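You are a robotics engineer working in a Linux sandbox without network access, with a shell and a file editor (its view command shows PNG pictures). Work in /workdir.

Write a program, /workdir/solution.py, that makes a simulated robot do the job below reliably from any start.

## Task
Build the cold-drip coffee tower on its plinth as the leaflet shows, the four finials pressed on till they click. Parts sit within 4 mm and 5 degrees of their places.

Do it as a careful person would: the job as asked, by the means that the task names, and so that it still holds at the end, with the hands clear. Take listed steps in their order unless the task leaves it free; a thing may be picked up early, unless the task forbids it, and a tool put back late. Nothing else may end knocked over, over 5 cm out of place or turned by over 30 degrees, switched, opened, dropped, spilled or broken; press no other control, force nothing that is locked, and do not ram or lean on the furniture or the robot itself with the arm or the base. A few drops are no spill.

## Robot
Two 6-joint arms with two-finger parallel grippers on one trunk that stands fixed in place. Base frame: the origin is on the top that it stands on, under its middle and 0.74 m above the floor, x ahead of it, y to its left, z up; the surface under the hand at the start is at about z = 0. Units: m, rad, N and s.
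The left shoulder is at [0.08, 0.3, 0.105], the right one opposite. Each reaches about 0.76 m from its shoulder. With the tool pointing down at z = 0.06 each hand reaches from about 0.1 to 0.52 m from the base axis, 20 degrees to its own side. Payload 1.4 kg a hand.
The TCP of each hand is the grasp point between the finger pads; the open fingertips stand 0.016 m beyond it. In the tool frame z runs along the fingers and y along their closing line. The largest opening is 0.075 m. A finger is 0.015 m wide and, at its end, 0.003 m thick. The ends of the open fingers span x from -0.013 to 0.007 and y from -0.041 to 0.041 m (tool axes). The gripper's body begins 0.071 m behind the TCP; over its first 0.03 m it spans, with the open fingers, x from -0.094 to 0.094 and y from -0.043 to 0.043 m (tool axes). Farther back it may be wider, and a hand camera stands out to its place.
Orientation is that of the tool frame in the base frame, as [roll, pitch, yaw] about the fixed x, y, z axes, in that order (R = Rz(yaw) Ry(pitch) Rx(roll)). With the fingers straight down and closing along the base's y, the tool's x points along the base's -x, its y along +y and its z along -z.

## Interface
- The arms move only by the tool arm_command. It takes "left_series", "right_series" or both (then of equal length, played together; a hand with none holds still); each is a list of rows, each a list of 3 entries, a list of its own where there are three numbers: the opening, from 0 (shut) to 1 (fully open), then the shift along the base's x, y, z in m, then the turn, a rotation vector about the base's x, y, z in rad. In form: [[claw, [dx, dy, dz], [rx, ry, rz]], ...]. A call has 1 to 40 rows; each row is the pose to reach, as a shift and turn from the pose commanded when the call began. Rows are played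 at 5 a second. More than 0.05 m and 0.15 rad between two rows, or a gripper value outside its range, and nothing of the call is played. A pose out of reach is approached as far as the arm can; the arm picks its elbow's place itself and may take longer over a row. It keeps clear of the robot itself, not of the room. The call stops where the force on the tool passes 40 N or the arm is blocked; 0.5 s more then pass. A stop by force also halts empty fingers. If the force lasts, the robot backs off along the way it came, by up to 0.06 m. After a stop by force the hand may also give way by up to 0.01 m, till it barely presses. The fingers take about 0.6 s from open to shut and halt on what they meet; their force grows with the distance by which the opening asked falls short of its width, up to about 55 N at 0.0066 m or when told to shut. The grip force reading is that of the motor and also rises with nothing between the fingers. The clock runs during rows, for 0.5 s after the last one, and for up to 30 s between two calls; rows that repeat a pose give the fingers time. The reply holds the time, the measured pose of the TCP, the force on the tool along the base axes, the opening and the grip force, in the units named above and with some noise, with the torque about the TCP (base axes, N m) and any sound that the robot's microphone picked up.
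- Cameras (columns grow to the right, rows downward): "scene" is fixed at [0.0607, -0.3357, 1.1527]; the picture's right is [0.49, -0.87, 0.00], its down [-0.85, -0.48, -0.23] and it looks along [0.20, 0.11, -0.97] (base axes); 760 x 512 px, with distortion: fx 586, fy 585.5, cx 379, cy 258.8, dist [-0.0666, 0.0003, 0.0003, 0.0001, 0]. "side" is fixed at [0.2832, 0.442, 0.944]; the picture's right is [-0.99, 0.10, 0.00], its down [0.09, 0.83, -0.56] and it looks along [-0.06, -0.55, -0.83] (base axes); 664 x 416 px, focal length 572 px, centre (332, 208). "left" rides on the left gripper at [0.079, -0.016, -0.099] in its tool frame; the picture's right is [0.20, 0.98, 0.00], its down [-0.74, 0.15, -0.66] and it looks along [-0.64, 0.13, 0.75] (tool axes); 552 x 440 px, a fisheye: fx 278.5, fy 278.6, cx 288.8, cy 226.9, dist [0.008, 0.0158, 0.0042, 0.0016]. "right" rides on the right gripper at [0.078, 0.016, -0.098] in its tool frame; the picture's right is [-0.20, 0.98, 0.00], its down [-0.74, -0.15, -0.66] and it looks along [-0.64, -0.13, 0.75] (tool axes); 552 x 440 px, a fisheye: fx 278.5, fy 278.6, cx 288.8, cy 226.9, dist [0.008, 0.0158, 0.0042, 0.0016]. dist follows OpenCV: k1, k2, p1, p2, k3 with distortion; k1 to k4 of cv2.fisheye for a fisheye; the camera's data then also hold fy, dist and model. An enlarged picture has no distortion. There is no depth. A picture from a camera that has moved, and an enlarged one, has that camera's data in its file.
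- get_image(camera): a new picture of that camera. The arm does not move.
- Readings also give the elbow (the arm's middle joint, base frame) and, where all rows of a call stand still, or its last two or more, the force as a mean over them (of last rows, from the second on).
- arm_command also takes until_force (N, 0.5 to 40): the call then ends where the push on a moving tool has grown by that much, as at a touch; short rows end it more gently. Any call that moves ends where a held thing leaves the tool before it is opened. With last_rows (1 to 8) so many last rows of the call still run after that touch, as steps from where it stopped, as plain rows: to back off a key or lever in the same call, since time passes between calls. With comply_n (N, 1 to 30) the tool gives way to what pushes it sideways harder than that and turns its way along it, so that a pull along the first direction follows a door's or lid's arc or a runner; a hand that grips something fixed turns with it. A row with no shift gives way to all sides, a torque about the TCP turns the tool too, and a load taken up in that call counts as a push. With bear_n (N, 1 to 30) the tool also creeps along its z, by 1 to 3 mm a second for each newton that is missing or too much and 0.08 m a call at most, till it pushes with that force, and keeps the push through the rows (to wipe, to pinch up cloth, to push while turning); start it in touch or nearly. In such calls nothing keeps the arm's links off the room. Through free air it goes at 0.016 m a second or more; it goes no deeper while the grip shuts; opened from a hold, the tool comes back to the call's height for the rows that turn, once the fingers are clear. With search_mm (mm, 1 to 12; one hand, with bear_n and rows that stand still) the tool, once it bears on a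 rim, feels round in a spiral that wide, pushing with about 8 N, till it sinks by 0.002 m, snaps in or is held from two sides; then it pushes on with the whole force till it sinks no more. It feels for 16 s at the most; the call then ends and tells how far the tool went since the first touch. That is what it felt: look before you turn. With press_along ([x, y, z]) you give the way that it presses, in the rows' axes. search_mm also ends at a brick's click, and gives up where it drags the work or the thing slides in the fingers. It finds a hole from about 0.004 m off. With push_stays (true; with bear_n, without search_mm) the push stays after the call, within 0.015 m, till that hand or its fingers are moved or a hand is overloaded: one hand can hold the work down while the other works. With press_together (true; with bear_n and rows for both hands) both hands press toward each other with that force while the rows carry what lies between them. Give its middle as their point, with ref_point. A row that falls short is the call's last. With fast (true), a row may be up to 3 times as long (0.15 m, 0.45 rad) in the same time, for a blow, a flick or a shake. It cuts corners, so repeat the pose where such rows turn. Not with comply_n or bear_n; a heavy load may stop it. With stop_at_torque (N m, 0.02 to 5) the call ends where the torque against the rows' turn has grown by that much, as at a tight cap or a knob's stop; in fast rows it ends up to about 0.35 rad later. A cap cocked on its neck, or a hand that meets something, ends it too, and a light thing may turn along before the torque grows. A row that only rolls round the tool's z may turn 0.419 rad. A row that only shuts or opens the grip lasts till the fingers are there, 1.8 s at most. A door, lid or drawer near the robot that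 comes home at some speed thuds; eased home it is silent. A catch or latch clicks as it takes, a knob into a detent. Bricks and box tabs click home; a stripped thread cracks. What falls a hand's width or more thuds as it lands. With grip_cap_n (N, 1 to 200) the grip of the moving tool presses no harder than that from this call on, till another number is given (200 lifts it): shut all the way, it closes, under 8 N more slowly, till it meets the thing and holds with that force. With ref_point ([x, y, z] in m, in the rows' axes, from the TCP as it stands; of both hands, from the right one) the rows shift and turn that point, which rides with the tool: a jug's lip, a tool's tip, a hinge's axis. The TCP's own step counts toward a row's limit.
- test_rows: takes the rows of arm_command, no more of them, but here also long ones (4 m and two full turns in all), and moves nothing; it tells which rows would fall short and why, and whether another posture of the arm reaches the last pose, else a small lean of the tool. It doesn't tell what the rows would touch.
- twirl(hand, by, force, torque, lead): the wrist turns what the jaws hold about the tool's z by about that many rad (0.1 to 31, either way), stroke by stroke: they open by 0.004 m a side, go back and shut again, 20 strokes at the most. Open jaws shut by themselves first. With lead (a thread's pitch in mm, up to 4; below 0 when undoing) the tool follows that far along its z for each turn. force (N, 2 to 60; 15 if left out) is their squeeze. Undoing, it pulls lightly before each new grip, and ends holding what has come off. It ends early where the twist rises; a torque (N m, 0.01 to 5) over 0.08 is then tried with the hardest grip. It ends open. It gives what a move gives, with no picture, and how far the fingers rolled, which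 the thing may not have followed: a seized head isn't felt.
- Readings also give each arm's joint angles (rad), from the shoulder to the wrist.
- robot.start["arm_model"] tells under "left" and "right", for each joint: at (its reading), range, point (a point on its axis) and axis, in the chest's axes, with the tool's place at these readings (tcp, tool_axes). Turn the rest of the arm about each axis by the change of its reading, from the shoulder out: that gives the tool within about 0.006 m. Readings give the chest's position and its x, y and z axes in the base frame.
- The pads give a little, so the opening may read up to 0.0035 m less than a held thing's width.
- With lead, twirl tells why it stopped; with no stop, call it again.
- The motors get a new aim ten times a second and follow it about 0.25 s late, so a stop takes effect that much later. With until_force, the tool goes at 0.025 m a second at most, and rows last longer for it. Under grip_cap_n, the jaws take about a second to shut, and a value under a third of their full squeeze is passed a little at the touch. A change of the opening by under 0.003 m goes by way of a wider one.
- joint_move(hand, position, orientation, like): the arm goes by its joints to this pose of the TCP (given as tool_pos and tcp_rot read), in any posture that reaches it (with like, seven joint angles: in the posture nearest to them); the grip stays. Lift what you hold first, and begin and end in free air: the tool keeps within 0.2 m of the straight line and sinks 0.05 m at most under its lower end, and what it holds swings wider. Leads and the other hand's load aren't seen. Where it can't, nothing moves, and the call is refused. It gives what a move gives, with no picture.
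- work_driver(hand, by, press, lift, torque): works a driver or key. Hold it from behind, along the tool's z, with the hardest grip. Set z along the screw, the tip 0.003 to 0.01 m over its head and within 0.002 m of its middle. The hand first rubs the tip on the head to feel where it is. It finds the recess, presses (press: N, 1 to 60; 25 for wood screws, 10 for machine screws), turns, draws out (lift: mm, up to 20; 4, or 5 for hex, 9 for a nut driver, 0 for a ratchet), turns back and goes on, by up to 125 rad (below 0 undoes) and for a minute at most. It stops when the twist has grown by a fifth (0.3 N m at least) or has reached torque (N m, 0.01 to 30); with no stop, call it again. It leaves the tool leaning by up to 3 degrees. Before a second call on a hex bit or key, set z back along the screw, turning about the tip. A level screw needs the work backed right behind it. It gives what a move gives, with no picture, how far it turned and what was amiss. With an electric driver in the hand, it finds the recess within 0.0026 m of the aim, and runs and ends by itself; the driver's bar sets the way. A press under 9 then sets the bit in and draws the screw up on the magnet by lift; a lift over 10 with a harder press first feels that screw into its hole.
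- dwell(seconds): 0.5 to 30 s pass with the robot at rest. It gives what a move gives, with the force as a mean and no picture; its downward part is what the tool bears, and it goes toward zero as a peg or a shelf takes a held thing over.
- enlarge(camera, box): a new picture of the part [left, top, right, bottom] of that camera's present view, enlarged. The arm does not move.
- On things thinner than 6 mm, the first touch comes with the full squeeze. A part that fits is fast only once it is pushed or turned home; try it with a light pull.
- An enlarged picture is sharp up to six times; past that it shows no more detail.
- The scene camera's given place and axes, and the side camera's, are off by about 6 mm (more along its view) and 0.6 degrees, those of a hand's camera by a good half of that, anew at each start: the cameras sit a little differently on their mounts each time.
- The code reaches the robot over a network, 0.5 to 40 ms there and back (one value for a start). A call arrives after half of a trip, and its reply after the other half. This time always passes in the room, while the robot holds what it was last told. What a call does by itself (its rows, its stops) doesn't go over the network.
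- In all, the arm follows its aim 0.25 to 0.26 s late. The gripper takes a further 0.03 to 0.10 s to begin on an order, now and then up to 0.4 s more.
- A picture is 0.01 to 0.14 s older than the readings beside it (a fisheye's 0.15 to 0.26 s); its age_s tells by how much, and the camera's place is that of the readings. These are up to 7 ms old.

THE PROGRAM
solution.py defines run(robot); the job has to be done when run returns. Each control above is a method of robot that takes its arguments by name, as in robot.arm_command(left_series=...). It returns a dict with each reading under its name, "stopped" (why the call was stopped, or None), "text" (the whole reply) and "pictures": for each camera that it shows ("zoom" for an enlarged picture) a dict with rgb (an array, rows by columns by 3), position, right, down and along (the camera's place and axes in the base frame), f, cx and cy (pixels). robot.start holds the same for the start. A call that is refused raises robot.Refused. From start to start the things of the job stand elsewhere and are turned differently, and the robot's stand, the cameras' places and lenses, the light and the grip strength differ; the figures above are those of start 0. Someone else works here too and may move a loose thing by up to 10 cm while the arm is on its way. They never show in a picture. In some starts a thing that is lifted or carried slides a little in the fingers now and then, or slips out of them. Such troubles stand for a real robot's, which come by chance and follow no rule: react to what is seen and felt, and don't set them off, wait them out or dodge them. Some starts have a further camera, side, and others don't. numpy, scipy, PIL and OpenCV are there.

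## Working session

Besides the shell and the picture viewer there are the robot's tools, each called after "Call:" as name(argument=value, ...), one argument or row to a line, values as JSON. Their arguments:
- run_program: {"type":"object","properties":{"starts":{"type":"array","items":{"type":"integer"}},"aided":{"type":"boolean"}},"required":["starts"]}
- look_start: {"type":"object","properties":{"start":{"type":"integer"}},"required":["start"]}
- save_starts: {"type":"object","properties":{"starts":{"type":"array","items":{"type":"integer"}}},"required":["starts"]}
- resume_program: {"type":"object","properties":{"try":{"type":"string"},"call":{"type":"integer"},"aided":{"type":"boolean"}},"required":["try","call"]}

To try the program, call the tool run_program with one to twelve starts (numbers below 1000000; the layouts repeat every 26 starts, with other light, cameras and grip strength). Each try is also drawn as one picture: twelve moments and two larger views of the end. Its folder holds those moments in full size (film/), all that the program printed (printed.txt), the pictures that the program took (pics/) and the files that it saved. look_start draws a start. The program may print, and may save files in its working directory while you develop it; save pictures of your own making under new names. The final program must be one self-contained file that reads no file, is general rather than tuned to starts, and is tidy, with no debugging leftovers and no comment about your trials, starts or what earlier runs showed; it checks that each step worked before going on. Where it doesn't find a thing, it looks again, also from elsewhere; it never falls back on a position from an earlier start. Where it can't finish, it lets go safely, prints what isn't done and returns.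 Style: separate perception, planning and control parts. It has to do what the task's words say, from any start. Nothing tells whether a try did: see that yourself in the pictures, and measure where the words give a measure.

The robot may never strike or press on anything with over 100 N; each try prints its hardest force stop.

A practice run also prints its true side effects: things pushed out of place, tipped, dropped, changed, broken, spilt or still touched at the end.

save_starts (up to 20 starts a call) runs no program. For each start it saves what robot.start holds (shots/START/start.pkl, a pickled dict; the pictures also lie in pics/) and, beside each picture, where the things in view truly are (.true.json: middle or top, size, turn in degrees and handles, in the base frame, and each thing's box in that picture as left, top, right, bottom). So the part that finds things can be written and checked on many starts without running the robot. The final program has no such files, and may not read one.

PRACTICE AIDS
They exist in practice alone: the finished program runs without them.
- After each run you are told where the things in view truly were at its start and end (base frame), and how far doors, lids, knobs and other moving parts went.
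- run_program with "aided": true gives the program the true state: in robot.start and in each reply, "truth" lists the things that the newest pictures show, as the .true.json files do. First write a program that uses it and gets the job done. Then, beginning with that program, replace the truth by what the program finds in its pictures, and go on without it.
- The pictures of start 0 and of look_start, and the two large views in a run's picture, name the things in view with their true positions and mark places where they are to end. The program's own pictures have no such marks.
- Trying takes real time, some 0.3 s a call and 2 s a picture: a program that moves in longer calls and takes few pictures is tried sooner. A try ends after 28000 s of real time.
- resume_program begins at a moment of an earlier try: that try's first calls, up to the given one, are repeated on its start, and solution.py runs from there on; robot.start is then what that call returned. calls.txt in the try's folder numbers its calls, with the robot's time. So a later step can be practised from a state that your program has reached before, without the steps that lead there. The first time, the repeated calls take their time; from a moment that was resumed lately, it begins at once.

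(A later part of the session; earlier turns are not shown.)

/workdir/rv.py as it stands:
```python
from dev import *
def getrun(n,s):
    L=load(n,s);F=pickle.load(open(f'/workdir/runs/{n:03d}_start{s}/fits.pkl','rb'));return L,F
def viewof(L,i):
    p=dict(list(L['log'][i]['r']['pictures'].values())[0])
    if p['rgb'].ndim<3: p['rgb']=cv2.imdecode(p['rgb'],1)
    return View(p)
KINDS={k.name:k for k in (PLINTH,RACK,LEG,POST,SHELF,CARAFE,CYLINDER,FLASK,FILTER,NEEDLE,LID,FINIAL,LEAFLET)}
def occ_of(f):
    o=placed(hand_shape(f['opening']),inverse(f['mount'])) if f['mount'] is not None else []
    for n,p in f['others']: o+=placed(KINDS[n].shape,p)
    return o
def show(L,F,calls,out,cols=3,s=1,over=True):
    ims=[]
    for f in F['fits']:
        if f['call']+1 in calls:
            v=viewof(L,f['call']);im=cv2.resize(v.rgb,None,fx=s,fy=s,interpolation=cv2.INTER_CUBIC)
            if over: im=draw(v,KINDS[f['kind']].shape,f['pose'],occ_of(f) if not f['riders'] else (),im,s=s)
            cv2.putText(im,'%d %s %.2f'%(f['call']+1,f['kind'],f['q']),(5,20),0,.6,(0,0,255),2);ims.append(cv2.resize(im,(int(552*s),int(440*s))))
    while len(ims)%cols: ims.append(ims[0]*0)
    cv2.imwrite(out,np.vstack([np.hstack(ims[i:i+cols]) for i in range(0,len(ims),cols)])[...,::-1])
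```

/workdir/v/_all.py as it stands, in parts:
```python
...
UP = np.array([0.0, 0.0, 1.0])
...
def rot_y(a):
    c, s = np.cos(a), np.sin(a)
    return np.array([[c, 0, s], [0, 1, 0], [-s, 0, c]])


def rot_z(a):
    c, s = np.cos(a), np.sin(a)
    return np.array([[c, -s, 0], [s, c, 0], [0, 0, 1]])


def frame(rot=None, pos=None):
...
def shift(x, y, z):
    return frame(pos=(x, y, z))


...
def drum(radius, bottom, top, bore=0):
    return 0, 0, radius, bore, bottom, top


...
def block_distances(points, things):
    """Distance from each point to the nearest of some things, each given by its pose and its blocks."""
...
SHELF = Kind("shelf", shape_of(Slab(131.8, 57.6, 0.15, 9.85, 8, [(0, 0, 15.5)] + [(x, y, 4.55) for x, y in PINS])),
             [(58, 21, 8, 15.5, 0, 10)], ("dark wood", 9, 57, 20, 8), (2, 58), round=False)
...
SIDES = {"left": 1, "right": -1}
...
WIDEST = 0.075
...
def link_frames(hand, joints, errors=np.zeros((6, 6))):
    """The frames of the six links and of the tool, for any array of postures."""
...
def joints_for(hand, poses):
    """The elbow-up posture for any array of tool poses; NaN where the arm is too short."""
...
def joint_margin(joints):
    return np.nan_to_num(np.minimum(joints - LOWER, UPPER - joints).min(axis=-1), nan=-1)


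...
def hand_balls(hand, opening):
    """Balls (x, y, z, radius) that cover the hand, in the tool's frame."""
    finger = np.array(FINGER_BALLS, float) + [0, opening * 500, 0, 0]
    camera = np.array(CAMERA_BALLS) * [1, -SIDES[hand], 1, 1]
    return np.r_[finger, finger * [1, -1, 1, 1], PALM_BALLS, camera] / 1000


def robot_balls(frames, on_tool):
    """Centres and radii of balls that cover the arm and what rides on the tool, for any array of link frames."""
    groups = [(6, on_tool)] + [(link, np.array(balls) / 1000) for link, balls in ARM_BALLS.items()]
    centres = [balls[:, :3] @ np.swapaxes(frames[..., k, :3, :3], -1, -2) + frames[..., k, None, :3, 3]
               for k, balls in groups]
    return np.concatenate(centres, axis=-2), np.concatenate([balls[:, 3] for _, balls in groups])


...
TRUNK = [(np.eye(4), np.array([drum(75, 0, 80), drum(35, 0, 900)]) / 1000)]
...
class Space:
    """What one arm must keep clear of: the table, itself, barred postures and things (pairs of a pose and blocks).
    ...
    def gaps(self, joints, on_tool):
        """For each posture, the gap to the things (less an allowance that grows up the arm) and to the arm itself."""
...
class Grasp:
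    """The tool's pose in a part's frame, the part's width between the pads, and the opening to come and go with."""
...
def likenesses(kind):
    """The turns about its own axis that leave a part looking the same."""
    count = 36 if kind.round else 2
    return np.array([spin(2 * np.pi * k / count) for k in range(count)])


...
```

```bash
cd /workdir && ls runs/019_start96 | head -20 | tr '\n' ' '; ls runs/019_start96/pics | head -5; cat dev.py | head -40; cat rec.py; cat e7.py; cat src/25_parts.py | sed -n 1,121p
```

```text
calls.txt film film.png fits.pkl log.pkl notes.txt pics printed.txt solution.py state_01_40.bin state_02_106.bin state_03_148.bin state_04_189.bin state_05_232.bin state_06_328.bin state_07_369.bin state_08_414.bin state_09_513.bin state_10_562.bin state_11_603.bin 000_left.json
000_left.png
000_right.json
000_right.png
000_scene.json
import glob,pickle,sys,time,os,json
os.environ.setdefault('OMP_NUM_THREADS','1')
_src=''.join(open(f).read()+'\n\n' for f in sorted(glob.glob('/workdir/src/*.py')))
_src+=open('/workdir/rec.py').read()
open('/workdir/v/_all.py','w').write(_src)
exec(compile(_src,'/workdir/v/_all.py','exec'))
from mont import mont
import xlib as xl
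np.set_printoptions(precision=4,suppress=True,linewidth=200)
def load(n,s='*'): return pickle.load(open(sorted(glob.glob(f'/workdir/runs/{n:03d}_start{s}/log.pkl'))[0],'rb'))
def pics(L,pre=''):
    return [(l['tag'],list(l['r']['pictures'].values())[0],l) for l in L['log'] if l['tag'] and l['tag'].startswith(pre) and l['r'].get('pictures')]
def draw(view,shape,pose,occ=(),im=None,col=(255,0,0),s=2,crop=False):
    if im is None: im=cv2.resize(view.rgb,None,fx=s,fy=s,interpolation=cv2.INTER_CUBIC)
    l=outline_of(view,shape,pose,occ)
    for u in (l.pixels+0.5)*s-0.5: cv2.circle(im,tuple(np.rint(u*8).astype(int).tolist()),8,col,-1,cv2.LINE_AA,3)
    if crop and len(l.pixels):
        a=np.maximum(l.pixels.min(0)*s-25,0).astype(int);b=(l.pixels.max(0)*s+25).astype(int);im=im[a[1]:b[1],a[0]:b[0]]
    return im
def cov_world(C,sig):
    R=np.kron(np.eye(2),C[:3,:3].T);return R@np.diag(np.square(sig))@R.T
def truth(s):
    T={}
    for f in glob.glob(f'/workdir/shots/{s}/pics/*.true.json'):
        for t in json.load(open(f))['things']: T[(t['name'],tuple(t['centre']))]=t
    return list(T.values())
def start(s): return pickle.load(open(f'/workdir/shots/{s}/start.pkl','rb'))
def rack_of(T):
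    n=[t for t in T if t['name']=='valve needle'][0];R=rot_z(np.radians(n['yaw']));return frame(R,np.r_[n['centre'][:2],0]-R@[.105,0,0])
SURV=[(8,0),(8,3),(8,9),(9,1),(9,2),(9,5),(9,7),(9,10),(9,12)]
KN={'wooden leg':LEG,'brass post':POST,'tower shelf':SHELF,'carafe':CARAFE,'narrow coffee cylinder':CYLINDER,'wide water flask':FLASK,'drip filter':FILTER,'valve needle':NEEDLE,'flask lid':LID}
def tpose(t): return frame(rot_z(np.radians(t['yaw'])),[*t['centre'][:2],t['foot_top_z'][0]])
class FakeSurvey:
    def __init__(s,r,n): s.L=load(r,n);s.start=s.L['start'];s.n=0
    def get_image(s,camera): return {'pictures':{camera:pics(s.L,'scene 1.7' if camera=='scene' else 'side')[0][1]}}
    def enlarge(s,camera,box):
        s.n+=1;c=np.array(box).reshape(2,2).mean(0);T=pics(s.L,'tile')
        t,p,l=min(T,key=lambda x:np.abs((np.array(x[2]['args']['box']).reshape(2,2).mean(0)-c)/[111,75]).max())
        tb=np.array(l['args']['box']).reshape(2,2);k=760/222;b=(np.array(box).reshape(2,2)-tb[0])*k
        if np.abs((tb.mean(0)-c)/[111,75]).max()>.8: return {'pictures':{'zoom':pics(s.L,'scene 1.7')[0][1]}}
import pickle as _pickle, time as _time, io as _io, base64 as _b64, zlib as _zlib
np.set_printoptions(precision=4, suppress=True, linewidth=200)


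class Recorder:
    def __init__(self, robot):
        self._r, self.start, self.Refused, self.log, self.tag, self.truth, self.drop = robot, robot.start, robot.Refused, [], None, None, None

    def __getattr__(self, name):
        def call(**k):
            if len(self.log) > _CAP[0]:
                _CAP[0] += 60
                raise RuntimeError('CAP')
            key = next((x for x in k if x.endswith('_series')), None)
            drop = self.drop and name == 'arm_command' and len(k[key]) >= 8 and k[key][0][0] == 0 and np.linalg.norm(k[key][-1][1]) > .06
            if drop:
                n, w = self.drop
                n, self.drop = min(n, len(k[key]) - 3), None
                k[key] = k[key][:n] + [[min((w + .01) / .075, 1), *row[1:]] for row in k[key][n:n + 3]]
            r = getattr(self._r, name)(**k)
            if drop:
                r['stopped'] = 'injected drop'
            self.truth = r.get('truth') or self.truth
            keep = {**r, 'pictures': {n: {**p, 'rgb': cv2.imencode('.jpg', p['rgb'], [1, 95])[1]} for n, p in r.get('pictures', {}).items()}}
            self.log.append(dict(name=name, tag=self.tag, args=k, r=keep))
            return r
        return call

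    def save(self):
        _pickle.dump(dict(start=self.start, log=self.log), open('log.pkl', 'wb'))


_REC, _NOTES, _FITS, _BASE = [], [], [], [0]
_KINDS = [PLINTH, RACK, LEG, POST, SHELF, CARAFE, CYLINDER, FLASK, FILTER, NEEDLE, LID, FINIAL, LEAFLET]


def note(*a):
    _NOTES.append('%d ' % (len(_REC[0].log) if _REC else 0) + ' '.join(str(x) for x in a))


def note_fit(self, camera, view, body, fit, prior):
    if not _REC:
        return
    C = camera.locate(view)[0]
    _FITS.append(dict(call=len(_REC[0].log) - 1, cam=camera.name, kind=body.kind.name, pose=fit.pose, prior=prior, q=fit.quality, n=len(fit.points), held=bool(body.holder),
                      C=C, riders=0, mount=getattr(camera, 'mount', None), opening=getattr(camera, 'opening', 0), seated=body.seated,
                      others=[(b.kind.name, self.sighting(camera, b, view)[0]) for b in self.bodies if b is not body]))
    d = step_between(prior, fit.pose)
    note('    see', camera.name[:2], body.kind.name + '*' * bool(body.holder), '%.2f' % fit.quality, len(fit.points), (C[:3, :3] @ d[:3] * 1000).round(1), (C[:3, :3] @ d[3:] * 1000).round())


def note_truth(text, hand, step):
    T, w = _REC[0].truth, hand.world
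    if not T:
        return
    def err(b):
        m = apply(w.placing(b)[0], b.kind.height / 2 * UP)
        c = min((np.array(t['centre']) for t in T if abs(t['size'][2] - b.kind.height) < .0015), key=lambda c: np.linalg.norm(c - m), default=m * np.nan)
        return m - c
    base = np.mean([err(s.body) for s in step.supports], axis=0)
    note(text, 'belief-truth held', (err(hand.load) * 1000).round(1), 'support', (base * 1000).round(1))


class _P(_pickle.Pickler):
    def persistent_id(self, o):
        if isinstance(o, Recorder):
            return 'robot'
        if isinstance(o, Kind):
            return _KINDS.index(o)
        if isinstance(o, View):
            return ('view', {k: v for k, v in o.__dict__.items() if k in ('size', 'focal', 'centre', 'model', 'dist', 'told_pose')})
        if isinstance(o, (Builder, World, Finder, Hand, Arm, Step, Body, Belief, HandCamera, FixedCamera, Grasp)):
            if id(o) not in self.seen:
                self.seen[id(o)] = (len(self.seen), o)
            return ('obj', type(o).__name__, self.seen[id(o)][0])


def note_state(b):
    for h in b.hands.values():
        h.arm.reply = {k: v for k, v in h.arm.reply.items() if k not in ('pictures', 'truth')}
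    f = _io.BytesIO()
    p = _P(f)
    p.seen, k = {}, 0
    p.dump(b)
    while k < len(p.seen):
        p.dump(list(p.seen.values())[k][1].__dict__)
        k += 1
    open('state_%02d_%d.bin' % (sum(s.body is not None for s in b.steps), _BASE[0] + len(_REC[0].log)), 'wb').write(_zlib.compress(f.getvalue()))


def load_state(data, robot):
    objs = {}
    class U(_pickle.Unpickler):
        def persistent_load(self, i):
            if i == 'robot':
                return robot
            if isinstance(i, int):
                return _KINDS[i]
            if i[0] == 'view':
                v = object.__new__(View)
                v.__dict__.update(i[1])
                return v
            if i[2] not in objs:
                objs[i[2]] = object.__new__(globals()[i[1]])
            return objs[i[2]]
    u = U(_io.BytesIO(_zlib.decompress(data)))
    b, k = u.load(), 0
    while k < len(objs):
        objs[k].__dict__.update(u.load())
        k += 1
    return b


_STATE = None
_CAP = [1400]
def run(robot):
    import traceback
    robot = Recorder(robot)
    _REC.append(robot)
    b = None
    try:
        if _STATE:
            b = load_state(_b64.b64decode(_STATE[1]), robot)
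            _BASE[0] = _STATE[0]
            for old, new in zip(b.steps, leaflet_steps()):
                old.at, old.depth, old.rise, old.play = new.at, new.depth, new.rise, new.play
        else:
            b = Builder(robot)
            b.begin()
        b.build()
    except Exception:
        note(traceback.format_exc())
    try:
        b.finish()
        if not b.steps[-1].body:
            for c in b.world.fixed:
                b.world.picture(c)
    except Exception:
        note(traceback.format_exc())
    finally:
        robot.save()
        _pickle.dump(dict(fits=_FITS, bodies=[(x.kind.name, x.pose) for x in b.world.bodies], errors={h: c.errors for h, c in b.world.hands.items()}), open('fits.pkl', 'wb'))
        open('notes.txt', 'w').write('\n'.join(_NOTES) + '\n')
        print(sum(s.body is not None for s in b.steps), __import__('resource').getrusage(0).ru_maxrss // 1024, [n[:50] for n in _NOTES if 'MISHAP' in n or 'Trace' in n or 'LOST' in n][:6])
# ---------------------------------------------------------------- the kit

@dataclass(eq=False)
class Kind:
    """A kind of thing, in mm about the middle of its foot.

    blocks: its bulk as upright prisms (half length, half width, corner radius, bore radius, bottom, top).
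    patch: how it looks from above (colour, height, half length, half width, corner radius).
    grip: the height of the fingertips' ends on it, and its width there. weight and squeeze are in N.
    toppled: its lean in degrees and the height of its foot when it lies on its side, and its half width then.
    """
    name: str
    shape: list
    blocks: list
    patch: tuple = ()
    grip: tuple = (0, 0)
    toppled: tuple = ()
    weight: float = 0.3
    squeeze: float = 200.0
    round: bool = True

    def __post_init__(self):
        self.blocks, self.grip = np.array(self.blocks, float) / 1000, np.array(self.grip, float) / 1000
        self.height, self.bulk = self.blocks[:, 5].max(), self.blocks * [1, 1, 1, 0, 1, 1]
        self.radius = (np.hypot(self.blocks[:, 0], self.blocks[:, 1]) + self.blocks[:, 2]).max()
        self.least_fit, self.slender = 0.38 if "glass" in self.patch else 0.5, self.height > 5 * self.radius

    def lying(self):
        """Its pose when it lies along x with its middle over the origin."""
        return frame(rot_y(np.radians(self.toppled[0])), (-self.height / 2, 0, self.toppled[1] / 1000))

    def rests(self, count):
        """Its poses at rest over the origin, standing and lying, at so many turns about the vertical."""
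        spins = [spin(2 * np.pi * k / count) for k in range(count)]
        standing_up = spins[:1 if self.round else count // 2] * (self is not NEEDLE)
        return standing_up + [turned @ self.lying() for turned in spins if self.toppled]

    def leanings(self, count):
        """The poses of a rod that stands on the origin and leans on something."""
        return [spin(2 * np.pi * k / count) @ frame(rot_y(lean), np.sin(lean) * self.radius * UP)
                for lean in (0.35, 0.7, 1.1) for k in range(count * self.slender)]

    def middle(self, pose):
        return apply(pose, self.height / 2 * UP)


def pin(bottom, top):
    """Profile of a chamfered brass pin."""
    return [(3.93, bottom), (3.93, top - 1.5), (2.45, top), (0, top)]


def drum(radius, bottom, top, bore=0):
    return 0, 0, radius, bore, bottom, top


def corners_of(blocks):
    """Corners of the boxes round some blocks."""
    return np.array([(x * (half_x + corner), y * (half_y + corner), z) for half_x, half_y, corner, _, *levels in blocks
                     for x, y, z in itertools.product((-1, 1), (-1, 1), levels)])


def block_distances(points, things):
    """Distance from each point to the nearest of some things, each given by its pose and its blocks."""
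    backs = np.float32([back for pose, blocks in things for back in [inverse(pose)] * len(blocks)])
    half_x, half_y, corner, bore, bottom, top = np.float32(np.concatenate([blocks for _, blocks in things])).T
    x, y, z = (np.float32(points) @ backs[:, k, :3].T + backs[:, k, 3] for k in range(3))
    side = np.hypot(np.maximum(np.abs(x) - half_x, 0), np.maximum(np.abs(y) - half_y, 0)) - corner
    side, end = np.maximum(side, np.where(bore > 0, bore - np.hypot(x, y), -1)), np.maximum(bottom - z, z - top)
    return np.where((side > 0) & (end > 0), np.hypot(side, end), np.maximum(side, end)).min(axis=-1)


PINS = [(x, y) for x in (-52, 52) for y in (-18, 18)]
RACK_PINS = [(x, y) for y in (-27, 27) for x in (-103, -51, 1, 53)]
RACK_CUP = (105, 0)
SPIGOT = Lathe([(5.25, 0), (13.6, 0), (14.95, 1.3), (14.95, 15.9), (5.25, 15.9), (5.25, 0)])

PLINTH = Kind("plinth", shape_of(
    Slab(169.9, 95.9, 1.5, 18.5), Lathe([(31.1, 20), (33, 20), (33, 25.9), (31.1, 25.9), (31.1, 20), (33, 20)]),
    *[Lathe([(0, 20), (3.9, 20), (3.9, 29.5), (2.75, 30.9), (0, 30.9)], at) for at in PINS]),
    [(84, 47, 1, 0, 0, 20), (52, 18, 4, 0, 20, 31), drum(33, 20, 26)], ("dark wood", 18, 82, 45, 2), round=False)
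RACK = Kind("rack", shape_of(Slab(249.8, 89.8, 0, 8.4), Lathe([(0, 8.4), (10.8, 8.4), (10.8, 22.8), (0, 22.8)], RACK_CUP)),
            [(124, 44, 1, 0, 0, 9), (104, 27, 11, 0, 9, 24)], ("light wood", 9, 122, 42, 2), round=False)
LEG = Kind("wooden leg", shape_of(Lathe([(0, 0), (8.42, 0), (8.42, 84.1)] + pin(84.1, 105.1))),
           [drum(8.5, 0, 84), drum(4, 84, 105)], grip=(64, 17), toppled=(90, 8.45, 8))
POST = Kind("brass post", shape_of(Lathe([(0, 0), (6.9, 0), (6.9, 78)] + pin(78, 98))),
            [drum(7, 0, 78), drum(4, 78, 98)], grip=(58, 14), toppled=(90, 6.9, 7), weight=0.7)
SHELF = Kind("shelf", shape_of(Slab(131.8, 57.6, 0.15, 9.85, 8, [(0, 0, 15.5)] + [(x, y, 4.55) for x, y in PINS])),
             [(58, 21, 8, 15.5, 0, 10)], ("dark wood", 9, 57, 20, 8), (2, 58), round=False)
CARAFE = Kind("carafe", shape_of(
    Lathe([(0, 1.1), (28.55, 1.1), (28.55, 46.1), (22, 62), (0, 62)], clear=True, plain=(2, 3)),
    Ring(21.45, 61.05, 2.1), Ring(28.65, 29.4), Ring(28.65, 43.6)),
    [drum(28.5, 0, 54), drum(23, 54, 62)], ("glass", 32, 0, 0, 28), (24, 57), (90, 28.6, 27), squeeze=30)
CYLINDER = Kind("coffee cylinder", shape_of(
    SPIGOT, Lathe([(0, 15.9), (23.95, 15.9), (23.95, 66), (0, 66)], clear=True, plain=(2,)),
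    Ring(22.35, 65, 2.05), Ring(24.2, 49.2, 0.7)),
    [drum(15, 0, 16), drum(24, 16, 66, 21)], ("glass", 38, 0, 0, 24), (42, 48), (90, 24.2, 23), squeeze=30)
FLASK = Kind("water flask", shape_of(
    SPIGOT, Lathe([(0, 16), (28.5, 16), (28.5, 72), (0, 72)], clear=True, plain=(2,)),
    Ring(26.95, 71.25, 1.85), *[Ring(28.65, z, 0.75) for z in (31.7, 43.7, 55.7)]),
    [drum(15, 0, 16), drum(28.5, 16, 72, 25.5)], ("glass", 42, 0, 0, 28), (48, 57), (90, 28.7, 27), squeeze=30)
FILTER = Kind("drip filter", shape_of(
    Lathe([(0, 0), (17.3, 0), (19.45, 2.7), (19.45, 9), (3, 9), (3, 46.7), (5.95, 46.7), (5.95, 58.4), (4.5, 60),
           (0, 60)])),
    [drum(19.5, 0, 9), drum(6, 9, 60)], ("white", 8, 0, 0, 18), (47, 12), (105, 21.1, 11))
NEEDLE = Kind("valve needle", shape_of(Lathe([(0, 0), (3.9, 0), (3.9, 13.4), (8.92, 13.4), (8.92, 16.3)] + pin(16.3, 93.8))),
              [drum(9, 13, 17), drum(4, 0, 94)], grip=(76, 8), toppled=(93.8, 10, 4.5))
LID = Kind("lid", shape_of(
    Lathe([(4.8, 0), (23.4, 0), (23.4, 5.9), (29, 5.9), (29, 10), (10.9, 10), (10.9, 24), (4.8, 24), (4.8, 0)])),
    [drum(29, 0, 10), drum(11, 10, 24)], ("dark wood", 10, 0, 0, 28), (12.5, 22))
FINIAL = Kind("finial", shape_of(
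    Lathe([(0, 0), (7.9, 0), (7.9, 10), (9.43, 13.7), (9.43, 17.4), (7.56, 20.9), (4.1, 23.1), (0, 24)])),
    [drum(9.5, 0, 24)], ("brass", 14, 0, 0, 8), (8, 19), (87, 8.5, 9))
LEAFLET = Kind("leaflet", [(Slab(298, 430, -0.1, 0.1), frame(rot_y(-np.pi / 2), (0, 0, 0.149)))],
               [(3, 215, 2, 0, 0, 298)], round=False)
LEAFLET_LEAN = 0.535

GLASSES = [CARAFE, CYLINDER, FLASK]
STOCK = {PLINTH: 1, RACK: 1, SHELF: 2, CARAFE: 1, CYLINDER: 1, FLASK: 1, FILTER: 1, LID: 1, FINIAL: 4,
         LEG: 4, POST: 4, NEEDLE: 1}
ON_RACK = [(LEG if y < 0 else POST, shift(x / 1000, y / 1000, 0.009)) for x, y in RACK_PINS] + [
    (NEEDLE, shift(RACK_CUP[0] / 1000, RACK_CUP[1] / 1000, 0.0098))]
```

View /workdir/runs/019_start96/film.png

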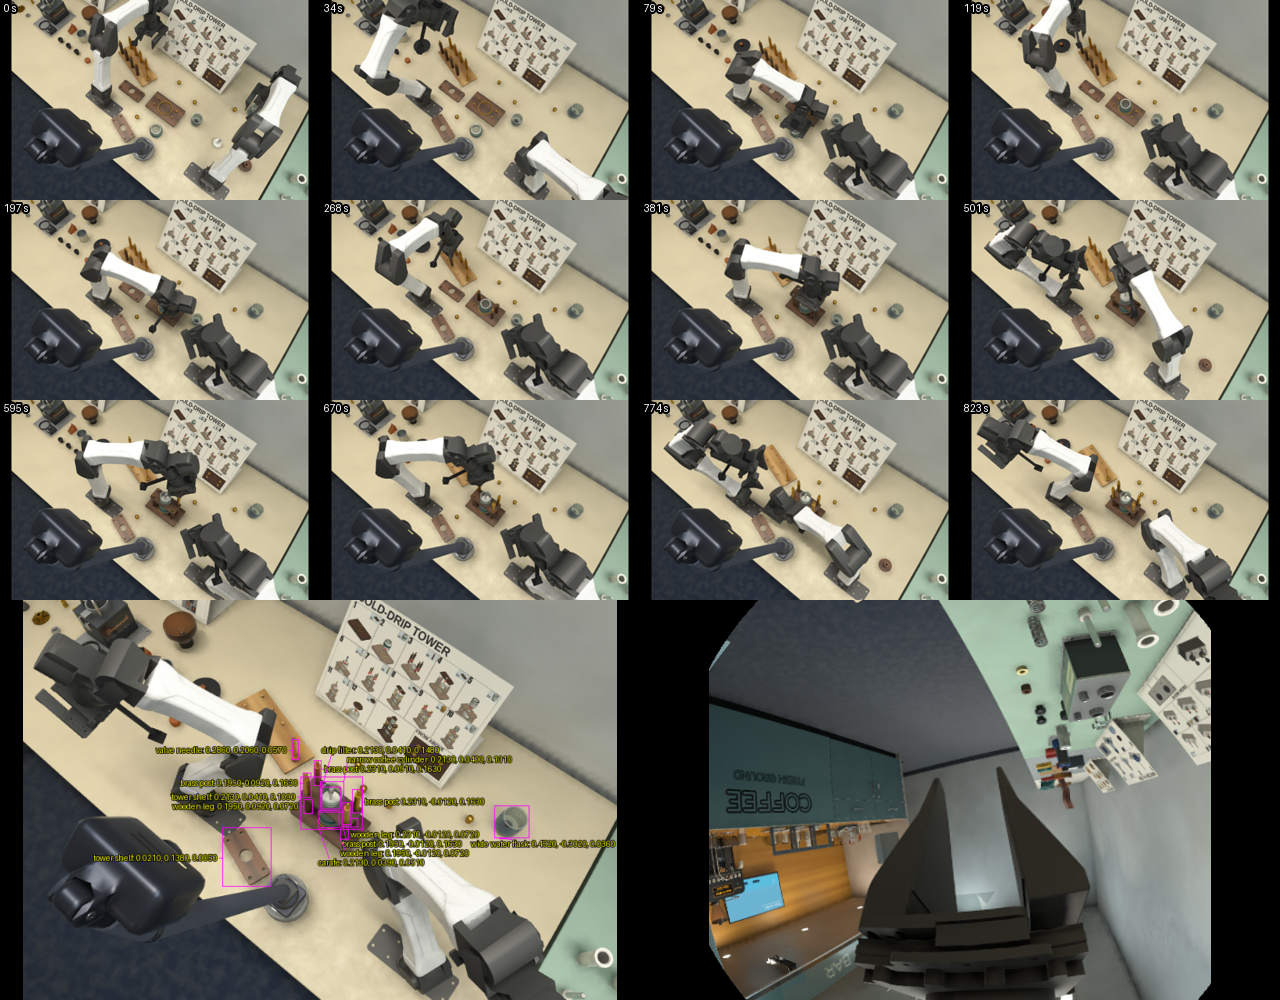

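```bash
cd /workdir && grep -l test_rows *.py; ls *.py | tr '\n' ' '; grep -h "  test" runs/01[5-9]*/notes.txt | cut -d' ' -f2- | cut -c1-220 | sed 's/[0-9.]\+/N/g' | sort | uniq -c | sort -rn | head -8
```

```text
e10.py
j2.py
smoke.py
solution.py
     12   test right hand would fall short: row N, N, N, N, N, N, N, N, N, N (row N: the arm would meet the robot's body; short by N m and N rad; no clear posture reaches the last pose from here; 
     11   test right hand would fall short: row N, N, N, N, N, N, N, N, N (row N: the arm would meet the robot's body; short by N m and N rad; another posture of the arm reaches the last pose)
     11   test right hand would fall short: row N, N, N, N, N, N, N, N (row N: the arm would meet the robot's body; short by N m and N rad; another posture of the arm reaches the last pose)
      9   test right hand would fall short: row N, N, N, N, N, N, N, N, N (row N: the arm would meet the robot's body; short by N m and N rad; no clear posture reaches the last pose from here; it d
      9   test right hand would fall short: row N, N, N, N, N, N, N, N (row N: the arm would meet the robot's body; short by N m and N rad; no clear posture reaches the last pose from here; it does 
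      9   test right hand would fall short: row N, N, N, N, N, N (row N: the arm would meet the robot's body; short by N m and N rad; another posture of the arm reaches the last pose)
      9   test right hand would fall short: row N, N, N (row N: the arm would meet the robot's body; short by N m and N rad; another posture of the arm reaches the last pose)
      8   test right hand would fall short: row N, N, N, N, N, N, N (row N: the arm would meet the robot's body; short by N m and N rad; another posture of the arm reaches the last pose)
```

```bash
cd /workdir && cat j2.py | cut -c1-220; echo ------; cat j3.py | cut -c1-220; ls runs/015*; for f in j4 j5 j6; do echo -- $f; cat $f.py | cut -c1-200|head -30; done
```

```text
from rv import *
L,F=getrun(14,33)
for i in range(903,922):
    e=L['log'][i]; r=e['r']
    print(i+1,e['name'],list(e['args'])[:1],[np.round(joints_for(h,told_pose(r,h)),2) for h in SIDES] if 'left_tool_pos' in r else r['text'][:100] if e['name']=='test_rows' else '')
------
from dev import *
import re,collections
D=[d for f in sorted(glob.glob('runs/015_*/keep.pkl')) for d in pickle.load(open(f,'rb'))]
print(len(D),collections.Counter(re.sub(r'[\d.]+','',re.search(r'\(row \d+: ([^;]*)',d['text']).group(1)) if 'fall short' in d.get('text','') else d.get('refused',d.get('text'))[:50] for d in D))
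B=[]
for d in D:
    m=re.search(r'\(row (\d+): ([^;]*); short by ([\d.]+)',d.get('text',''))
    if m and 'body' in m.group(2):
        k=int(m.group(1))-1-d['lead']
        if k>=1: B.append((d['hand'],d['q'][k-1],d['q'][k],d['opening'],d['pole'],float(m.group(3))))
pickle.dump((D,B),open('v/keep.pkl','wb'))
print(len(B))
G=[]
for h,a,b,o,p,s in B:
    q=(a+b)/2;F=link_frames(h,q[None]);on=hand_balls(h,o);c,r=robot_balls(F,on)
    c,r=c[0],r
    n=len(on)
    ua=(c[:n]-F[0,1,:3,3])@F[0,1,:3,:3];ua[:,2]-=np.clip(ua[:,2],0,.264)
    g=[block_distances(c,TRUNK)-r,block_distances(c[:n],[BASES[h]])-r[:n],np.linalg.norm(ua,axis=1)-.045-r[:n]]
    G.append([x.min() for x in g]+[x.argmin() for x in g]+[s])
G=np.array(G);k=G[:,:3].argmin(1)
for j in range(3):
    x=G[k==j];print(j,len(x),np.percentile(x[:,j]*1000,[1,10,25,50,75,90,99]).round(),collections.Counter(x[:,3+j].astype(int)).most_common(8))
print(np.percentile(G[:,6],[10,50,90,99]));print(np.round(hand_balls('right',.075)[-21:]*1000).astype(int).tolist(),len(hand_balls('right',.075)))
runs/015_start0:
calls.txt
film.png
keep.pkl
printed.txt
solution.py

runs/015_start1:
calls.txt
film.png
keep.pkl
printed.txt
solution.py

runs/015_start2:
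calls.txt
film.png
keep.pkl
printed.txt
solution.py

runs/015_start3:
calls.txt
film.png
keep.pkl
printed.txt
solution.py

runs/015_start4:
calls.txt
film.png
keep.pkl
printed.txt
solution.py

runs/015_start5:
calls.txt
film.png
keep.pkl
printed.txt
solution.py

runs/015_start6:
calls.txt
film.png
keep.pkl
printed.txt
solution.py

runs/015_start7:
calls.txt
film.png
keep.pkl
printed.txt
solution.py
-- j4
from dev import *
from scipy.optimize import least_squares
import re
D,B=pickle.load(open('v/keep.pkl','rb'))
def mir(h,q): return q*([-1,1,1,1,-1,-1] if h=='left' else 1)
Q=np.array([mir(h,(a+b)/2) for h,a,b,o,p,s in B]);O=np.array([b[3] for b in B])
rng=np.random.default_rng(0);FQ=[];FO=[]
for d in D:
    m=re.search(r'\(row (\d+)',d.get('text',''));k=int(m.group(1))-1-d['lead'] if m else len(d['q'])
    if k>3 and not m: FQ.append(mir(d['hand'],d['q'][k-1]));FO.append(d['opening'])
n=len(Q);F=link_frames('right',np.r_[Q,FQ]);O=np.r_[O,FO]
S0=np.array([(0,2,12,4),(0,10,-45,14),(-80,14,-50,14),(-80,29,-68,17),(-80,-29,-68,17),(-4,29,-68,17),(-4,-29,-68,17),(-44,0,-100,33),(-44,0,-166,36),(87,16,-108,19),(50,10,-110,10)],float)
# boxes: frame(-1 world), centre, half, radius
FR=[-1,-1,-1,0,1,-1]
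C0=np.array([(0,0,450,0,0,450,20),(60,-300,30,10,10,30,45),(60,-300,10,35,100,10,15),(10,0,0,10,10,10,50),(0,0,132,0,0,132,45),(0,0,25,0,0,25,50)],float)
def dist(x,full=False):
    S=x[:S0.size].reshape(-1,4);C=x[S0.size:].reshape(-1,7)
    P=np.repeat(S[None,:,:3],len(F),0);P[:,:3,1]+=O[:,None]*500
    P=np.concatenate([P,P[:,:3]*[1,-1,1]],1);r=np.r_[S[:,3],S[:3,3]]
    W=P@F[:,6,:3,:3].transpose(0,2,1)+F[:,6,None,:3,3]*1000
    U={-1:W,**{k:(W-F[:,k,None,:3,3]*1000)@F[:,k,:3,:3] for k in (0,1)}}
    out=[np.sqrt((np.maximum(np.abs(U[f]-c[:3])-np.abs(c[3:6]),0)**2).sum(2))-c[6]-r for f,c in zip(FR,C)]
    out=np.array(out).transpose(1,0,2)
    return out if full else out.reshape(len(F),-1)
x0=np.r_[S0.ravel(),(C0+[0,0,0,1,1,1,0]).ravel()]
def res(x,T,w):
    d=dist(x);m=d.min(1);m=m-T*np.log(np.exp(-(d-m[:,None])/T).sum(1))
    e=np.r_[m[:n],np.minimum(m[n:]-2,0)];e=e/(1+(e/3)**2)**.25
    return np.r_[e,w*(x-x0)]
x=x0
-- j5
from dev import *
D,B=pickle.load(open('v/keep.pkl','rb'))
def mir(h,q): return q*([-1,1,1,1,-1,-1] if h=='left' else 1)
Q=np.array([mir(h,(a+b)/2) for h,a,b,o,p,s in B]);pole=np.array([b[4] for b in B])
F=link_frames('right',Q);W=F[:,4,:3,3]-shoulder('right');rad=W[:,0]*np.cos(Q[:,0])+W[:,1]*np.sin(Q[:,0])
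W3=F[:,3,:3,3]-shoulder('right');rad3=W3[:,0]*np.cos(Q[:,0])+W3[:,1]*np.sin(Q[:,0])
im=np.full((900,1350,3),255,np.uint8)
def plot(k,x,y,c,name,xr,yr):
    ox,oy=k%3*450,k//3*450
    for a,b,v,p in zip(x,y,c,pole):
        col=cv2.applyColorMap(np.uint8([[np.clip(v,0,1)*255]]),cv2.COLORMAP_JET)[0,0].tolist()
        if not p: cv2.circle(im,(int(ox+20+410*(a-xr[0])/(xr[1]-xr[0])),int(oy+430-410*(b-yr[0])/(yr[1]-yr[0]))),2,col,-1)
    cv2.rectangle(im,(ox+20,oy+20),(ox+430,oy+430),(0,0,0));cv2.putText(im,f'{name} x{xr} y{yr}',(ox+20,oy+15),0,.4,(0,0,0))
plot(0,Q[:,3],Q[:,2],abs(Q[:,5])/2,'J3,J2 col J5',(0,1.6),(2,3.1))
plot(1,Q[:,1],Q[:,2],Q[:,3]/1.6,'J1,J2 col J3',(-1.5,.5),(2,3.1))
plot(2,Q[:,5],Q[:,2],Q[:,3]/1.6,'J5,J2 col J3',(-2.1,2.1),(2,3.1))
plot(3,rad,W[:,2],abs(Q[:,5])/2,'wrist r,z col J5',(0,.25),(0,.35))
plot(4,Q[:,4],Q[:,2],Q[:,3]/1.6,'J4,J2 col J3',(-1,1),(2,3.1))
plot(5,Q[:,0],rad,abs(Q[:,5])/2,'J0,r col J5',(-2.6,2.6),(0,.25))
cv2.imwrite('v/a.png',im)
-- j6
from dev import *
D,B=pickle.load(open('v/keep.pkl','rb'))
g=[]
for h,a,b,o,p,s in B:
    S=Space(h,[]);ou,ow=S.gaps(((a+b)/2)[None],hand_balls(h,o));c,r=robot_balls(link_frames(h,(a+b)/2),hand_balls(h,o))
    g.append((ow[0],(block_distances(c,TRUNK)-r).min()))
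g=np.array(g)*1000;k=g[:,1]>0
print(k.sum(),np.percentile(g[k,0],[1,5,25,50,75,95,99]).round(1))
```

```bash
cd /workdir && cat e10.py | cut -c1-200 | head -40; python j6.py 2>&1 | tail -3; grep -n "keep.pkl" -l *.py; cat build.sh; cat runs/015_start0/solution.py | tail -45 | cut -c1-200
```

```text
def run(robot):
    import re
    w = World(robot)
    rng = np.random.default_rng(int(abs(robot.start['left_tool_pos'][0]) * 1e6 + abs(robot.start['right_force'][0]) * 1e4))
    arms = {h: Arm(robot, w.hands[h]) for h in SIDES}
    for a in arms.values():
        a.follow([folded(0)], 0.035)
        a.follow([folded(1.5 * SIDES[a.hand])], 0.035)
        a.restate_aim()
    out = []
    for hand in SIDES:
        a = arms[hand]
        a.follow([folded(0)], 0.035)
        print(a.can_follow([folded(2.4), folded(-2.4)]), a.can_follow([folded(-2.4), folded(0)]))
        n = 0
        while n < 130:
            pole = rng.random() < 0.3
            c = np.zeros(3) if pole else shoulder(hand) * [1, 1, 0]
            ang = rng.uniform(-2.4, 2.4) if not pole else rng.uniform(-0.6, 2.4) * SIDES[hand]
            d = np.array([np.cos(ang), np.sin(ang), 0])
            z = rng.uniform(0.014, 0.09) if rng.random() < 0.75 else rng.uniform(0.09, 0.3)
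            R = rot_z(rng.uniform(-np.pi, np.pi)) @ rot_y(np.pi - np.radians(rng.uniform(-30, 50)))
            rs = np.linspace(0.22, 0.06, 33)
            poses = np.array([frame(R, c + d * r + z * UP) for r in rs])
            q = joints_for(hand, poses)
            ok = np.cumprod(joint_margin(q) > 0.01).astype(bool)
            ok[1:] &= np.cumprod(np.abs(np.diff(q, axis=0)).max(axis=1) < 0.3).astype(bool)
            if ok.sum() < 10:
                continue
            q, poses = q[ok], poses[ok]
            lead = np.r_[[folded(q[0, 0] / 2), folded(q[0, 0])], np.linspace(folded(q[0, 0]), q[0], 6)[1:-1]]
            opening = rng.choice([0.035, 0.075])
            try:
                r = robot.test_rows(**a._series(np.r_[tool_pose(hand, lead), poses], opening))
            except robot.Refused as e:
                out.append(dict(hand=hand, refused=str(e)))
                n += 1
                continue
            out.append(dict(hand=hand, q=q, opening=opening, text=r['text'], lead=len(lead), pole=pole))
            n += 1
  File "/workdir/j6.py", line 5, in <module>
    S=Space(h,[]);ou,ow=S.gaps(((a+b)/2)[None],hand_balls(h,o));c,r=robot_balls(link_frames(h,(a+b)/2),hand_balls(h,o))
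TypeError: Space.__init__() missing 1 required positional argument: 'barred'
e10.py
j3.py
j4.py
j5.py
j6.py
#!/bin/bash
# usage: build.sh [extra.py]  -> solution.py
cd /workdir; python3 - "$@" <<'P'
import glob,sys
fs=sorted(glob.glob('src/*.py'))+sys.argv[1:]
open('solution.py','w').write('\n\n\n'.join(open(f).read().strip('\n') for f in fs)+'\n')
P
python3 -m py_compile solution.py && wc -l solution.py


def run(robot):
    import re
    w = World(robot)
    rng = np.random.default_rng(int(abs(robot.start['left_tool_pos'][0]) * 1e6 + abs(robot.start['right_force'][0]) * 1e4))
    arms = {h: Arm(robot, w.hands[h]) for h in SIDES}
    for a in arms.values():
        a.follow([folded(0)], 0.035)
        a.follow([folded(1.5 * SIDES[a.hand])], 0.035)
        a.restate_aim()
    out = []
    for hand in SIDES:
        a = arms[hand]
        a.follow([folded(0)], 0.035)
        print(a.can_follow([folded(2.4), folded(-2.4)]), a.can_follow([folded(-2.4), folded(0)]))
        n = 0
        while n < 130:
            pole = rng.random() < 0.3
            c = np.zeros(3) if pole else shoulder(hand) * [1, 1, 0]
            ang = rng.uniform(-2.4, 2.4) if not pole else rng.uniform(-0.6, 2.4) * SIDES[hand]
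            d = np.array([np.cos(ang), np.sin(ang), 0])
            z = rng.uniform(0.014, 0.09) if rng.random() < 0.75 else rng.uniform(0.09, 0.3)
            R = rot_z(rng.uniform(-np.pi, np.pi)) @ rot_y(np.pi - np.radians(rng.uniform(-30, 50)))
            rs = np.linspace(0.22, 0.06, 33)
            poses = np.array([frame(R, c + d * r + z * UP) for r in rs])
            q = joints_for(hand, poses)
            ok = np.cumprod(joint_margin(q) > 0.01).astype(bool)
            ok[1:] &= np.cumprod(np.abs(np.diff(q, axis=0)).max(axis=1) < 0.3).astype(bool)
            if ok.sum() < 10:
                continue
            q, poses = q[ok], poses[ok]
            lead = np.r_[[folded(q[0, 0] / 2), folded(q[0, 0])], np.linspace(folded(q[0, 0]), q[0], 6)[1:-1]]
            opening = rng.choice([0.035, 0.075])
            try:
                r = robot.test_rows(**a._series(np.r_[tool_pose(hand, lead), poses], opening))
            except robot.Refused as e:
                out.append(dict(hand=hand, refused=str(e)))
                n += 1
                continue
            out.append(dict(hand=hand, q=q, opening=opening, text=r['text'], lead=len(lead), pole=pole))
            n += 1
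        a.follow([folded(1.5 * SIDES[hand])], 0.035)
    import pickle
    pickle.dump(out, open('keep.pkl', 'wb'))
```

```bash
cd /workdir && sed -i 's/Space(h,\[\])/Space(h,[],[])/' j6.py && cat >> j6.py <<'E'
print((~k).sum(),np.percentile(g[~k,1],[1,5,25,50,75,95,99]).round(1))
E
python j6.py 2>&1 | tail -3; cat > m13.py <<'E'
from rv import *
import sys
# broad grasp family for shelves at given poses; physical clearance with slim trunk
SLIM=[(np.eye(4),np.array([drum(57,0,25),drum(26,0,900)])/1000)]
def fam():
    H=[(shift(x/1000,0,0),.058,.017) for x in range(-52,53,13)]
    for side in (-1,1):
        H+=[(frame(rot_z(np.pi/2),(0.0395*side,-0.002,0)),.053,.012),(shift(-0.002,0.0213*side,0),.0153,.011)]
    for (place,width,spare),tilt in itertools.product(H,np.radians(np.arange(-48,60,6))):
        height = SHELF.grip[0] + 0.006 * np.cos(tilt) + max(0.007 * np.sin(tilt), -0.005 * np.sin(tilt))
        yield Grasp(place @ frame(rot_y(np.pi - tilt), height * UP) @ shift(0, 0, -0.010),width,min(width+spare,WIDEST),tilt)
out=[]
for name,P in dict(l18=frame(rot_z(np.radians(71)),(.021,.138,0)),l2=frame(np.eye(3),(.049,-.164,0))).items():
  rows=[]
  for hand in SIDES:
    sp=Space(hand,[],[])
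    for g in fam():
      for k,pose in enumerate(P@likenesses(SHELF)):
        j=joints_for(hand,np.array([shift(0,0,z) for z in (.024,0)])@pose@g.pose)
        m=joint_margin(j).min()
        if not m>0.03: continue
        on=hand_balls(hand,g.opening)
        o,own=sp.gaps(j,on);c,r=robot_balls(link_frames(hand,j),on)
        slim=(block_distances(c,SLIM)-r).min();tr=(block_distances(c,TRUNK)-r).min()
        if slim>0.0 and own.min()>-0.035:
            rows.append(dict(case=name,hand=hand,k=k,tilt=round(np.degrees(g.merit)),w=g.width,at=g.pose[:2,3].round(3).tolist(),m=round(m,2),slim=round(slim*1000),tr=round(tr*1000),own=round(own.min()*1000),j=j.round(4).tolist(),op=g.opening))
  print(name,len(rows))
  for r in sorted(rows,key=lambda r:-min(r['own'],r['tr']))[:10]: print({k:v for k,v in r.items() if k not in('j','case','op')})
  out+=rows
pickle.dump(out,open('v/cands.pkl','wb'))
E
python m13.py | sed 's/np.float64//g'
```

```text
1236 [-13.2 -10.1  -2.4   1.6   6.4  13.2  48.8]
243 [-58.1 -44.6 -28.4 -24.  -14.8  -7.   -3.2]
l18 93
{'hand': 'right', 'k': 1, 'tilt': -48, 'w': 0.053, 'at': [-0.04, 0.005], 'm': (0.42), 'slim': 64, 'tr': 43, 'own': 217}
{'hand': 'right', 'k': 1, 'tilt': -42, 'w': 0.053, 'at': [-0.04, 0.005], 'm': (0.4), 'slim': 64, 'tr': 42, 'own': 214}
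{'hand': 'right', 'k': 1, 'tilt': -36, 'w': 0.053, 'at': [-0.04, 0.004], 'm': (0.37), 'slim': 61, 'tr': 42, 'own': 212}
{'hand': 'right', 'k': 1, 'tilt': -30, 'w': 0.053, 'at': [-0.04, 0.003], 'm': (0.35), 'slim': 52, 'tr': 42, 'own': 209}
{'hand': 'right', 'k': 0, 'tilt': 54, 'w': 0.053, 'at': [0.04, -0.01], 'm': (0.61), 'slim': 49, 'tr': 40, 'own': 215}
{'hand': 'right', 'k': 1, 'tilt': -24, 'w': 0.053, 'at': [-0.04, 0.002], 'm': (0.32), 'slim': 44, 'tr': 35, 'own': 206}
{'hand': 'right', 'k': 0, 'tilt': 48, 'w': 0.053, 'at': [0.04, -0.009], 'm': (0.6), 'slim': 40, 'tr': 31, 'own': 213}
{'hand': 'right', 'k': 1, 'tilt': -18, 'w': 0.053, 'at': [-0.04, 0.001], 'm': (0.29), 'slim': 34, 'tr': 25, 'own': 202}
{'hand': 'right', 'k': 0, 'tilt': 42, 'w': 0.053, 'at': [0.04, -0.009], 'm': (0.55), 'slim': 31, 'tr': 22, 'own': 210}
{'hand': 'right', 'k': 1, 'tilt': -12, 'w': 0.053, 'at': [-0.04, 0.0], 'm': (0.26), 'slim': 24, 'tr': 15, 'own': 198}
l2 452
{'hand': 'left', 'k': 0, 'tilt': -30, 'w': 0.058, 'at': [0.031, 0.0], 'm': (0.06), 'slim': 71, 'tr': 62, 'own': 176}
{'hand': 'left', 'k': 0, 'tilt': -24, 'w': 0.058, 'at': [0.043, 0.0], 'm': (0.07), 'slim': 71, 'tr': 62, 'own': 177}
{'hand': 'left', 'k': 0, 'tilt': -18, 'w': 0.058, 'at': [0.055, 0.0], 'm': (0.08), 'slim': 70, 'tr': 61, 'own': 178}
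{'hand': 'left', 'k': 0, 'tilt': -36, 'w': 0.058, 'at': [0.019, 0.0], 'm': (0.05), 'slim': 70, 'tr': 60, 'own': 176}
{'hand': 'left', 'k': 0, 'tilt': -48, 'w': 0.0153, 'at': [0.005, 0.021], 'm': (0.09), 'slim': 76, 'tr': 58, 'own': 178}
{'hand': 'left', 'k': 0, 'tilt': -42, 'w': 0.0153, 'at': [0.005, 0.021], 'm': (0.15), 'slim': 73, 'tr': 57, 'own': 183}
{'hand': 'left', 'k': 0, 'tilt': -30, 'w': 0.058, 'at': [0.018, 0.0], 'm': (0.1), 'slim': 65, 'tr': 56, 'own': 179}
{'hand': 'left', 'k': 0, 'tilt': -24, 'w': 0.058, 'at': [0.03, 0.0], 'm': (0.11), 'slim': 65, 'tr': 56, 'own': 180}
{'hand': 'left', 'k': 0, 'tilt': -18, 'w': 0.058, 'at': [0.042, 0.0], 'm': (0.11), 'slim': 65, 'tr': 56, 'own': 180}
{'hand': 'left', 'k': 0, 'tilt': -12, 'w': 0.058, 'at': [0.054, 0.0], 'm': (0.13), 'slim': 65, 'tr': 56, 'own': 181}
```

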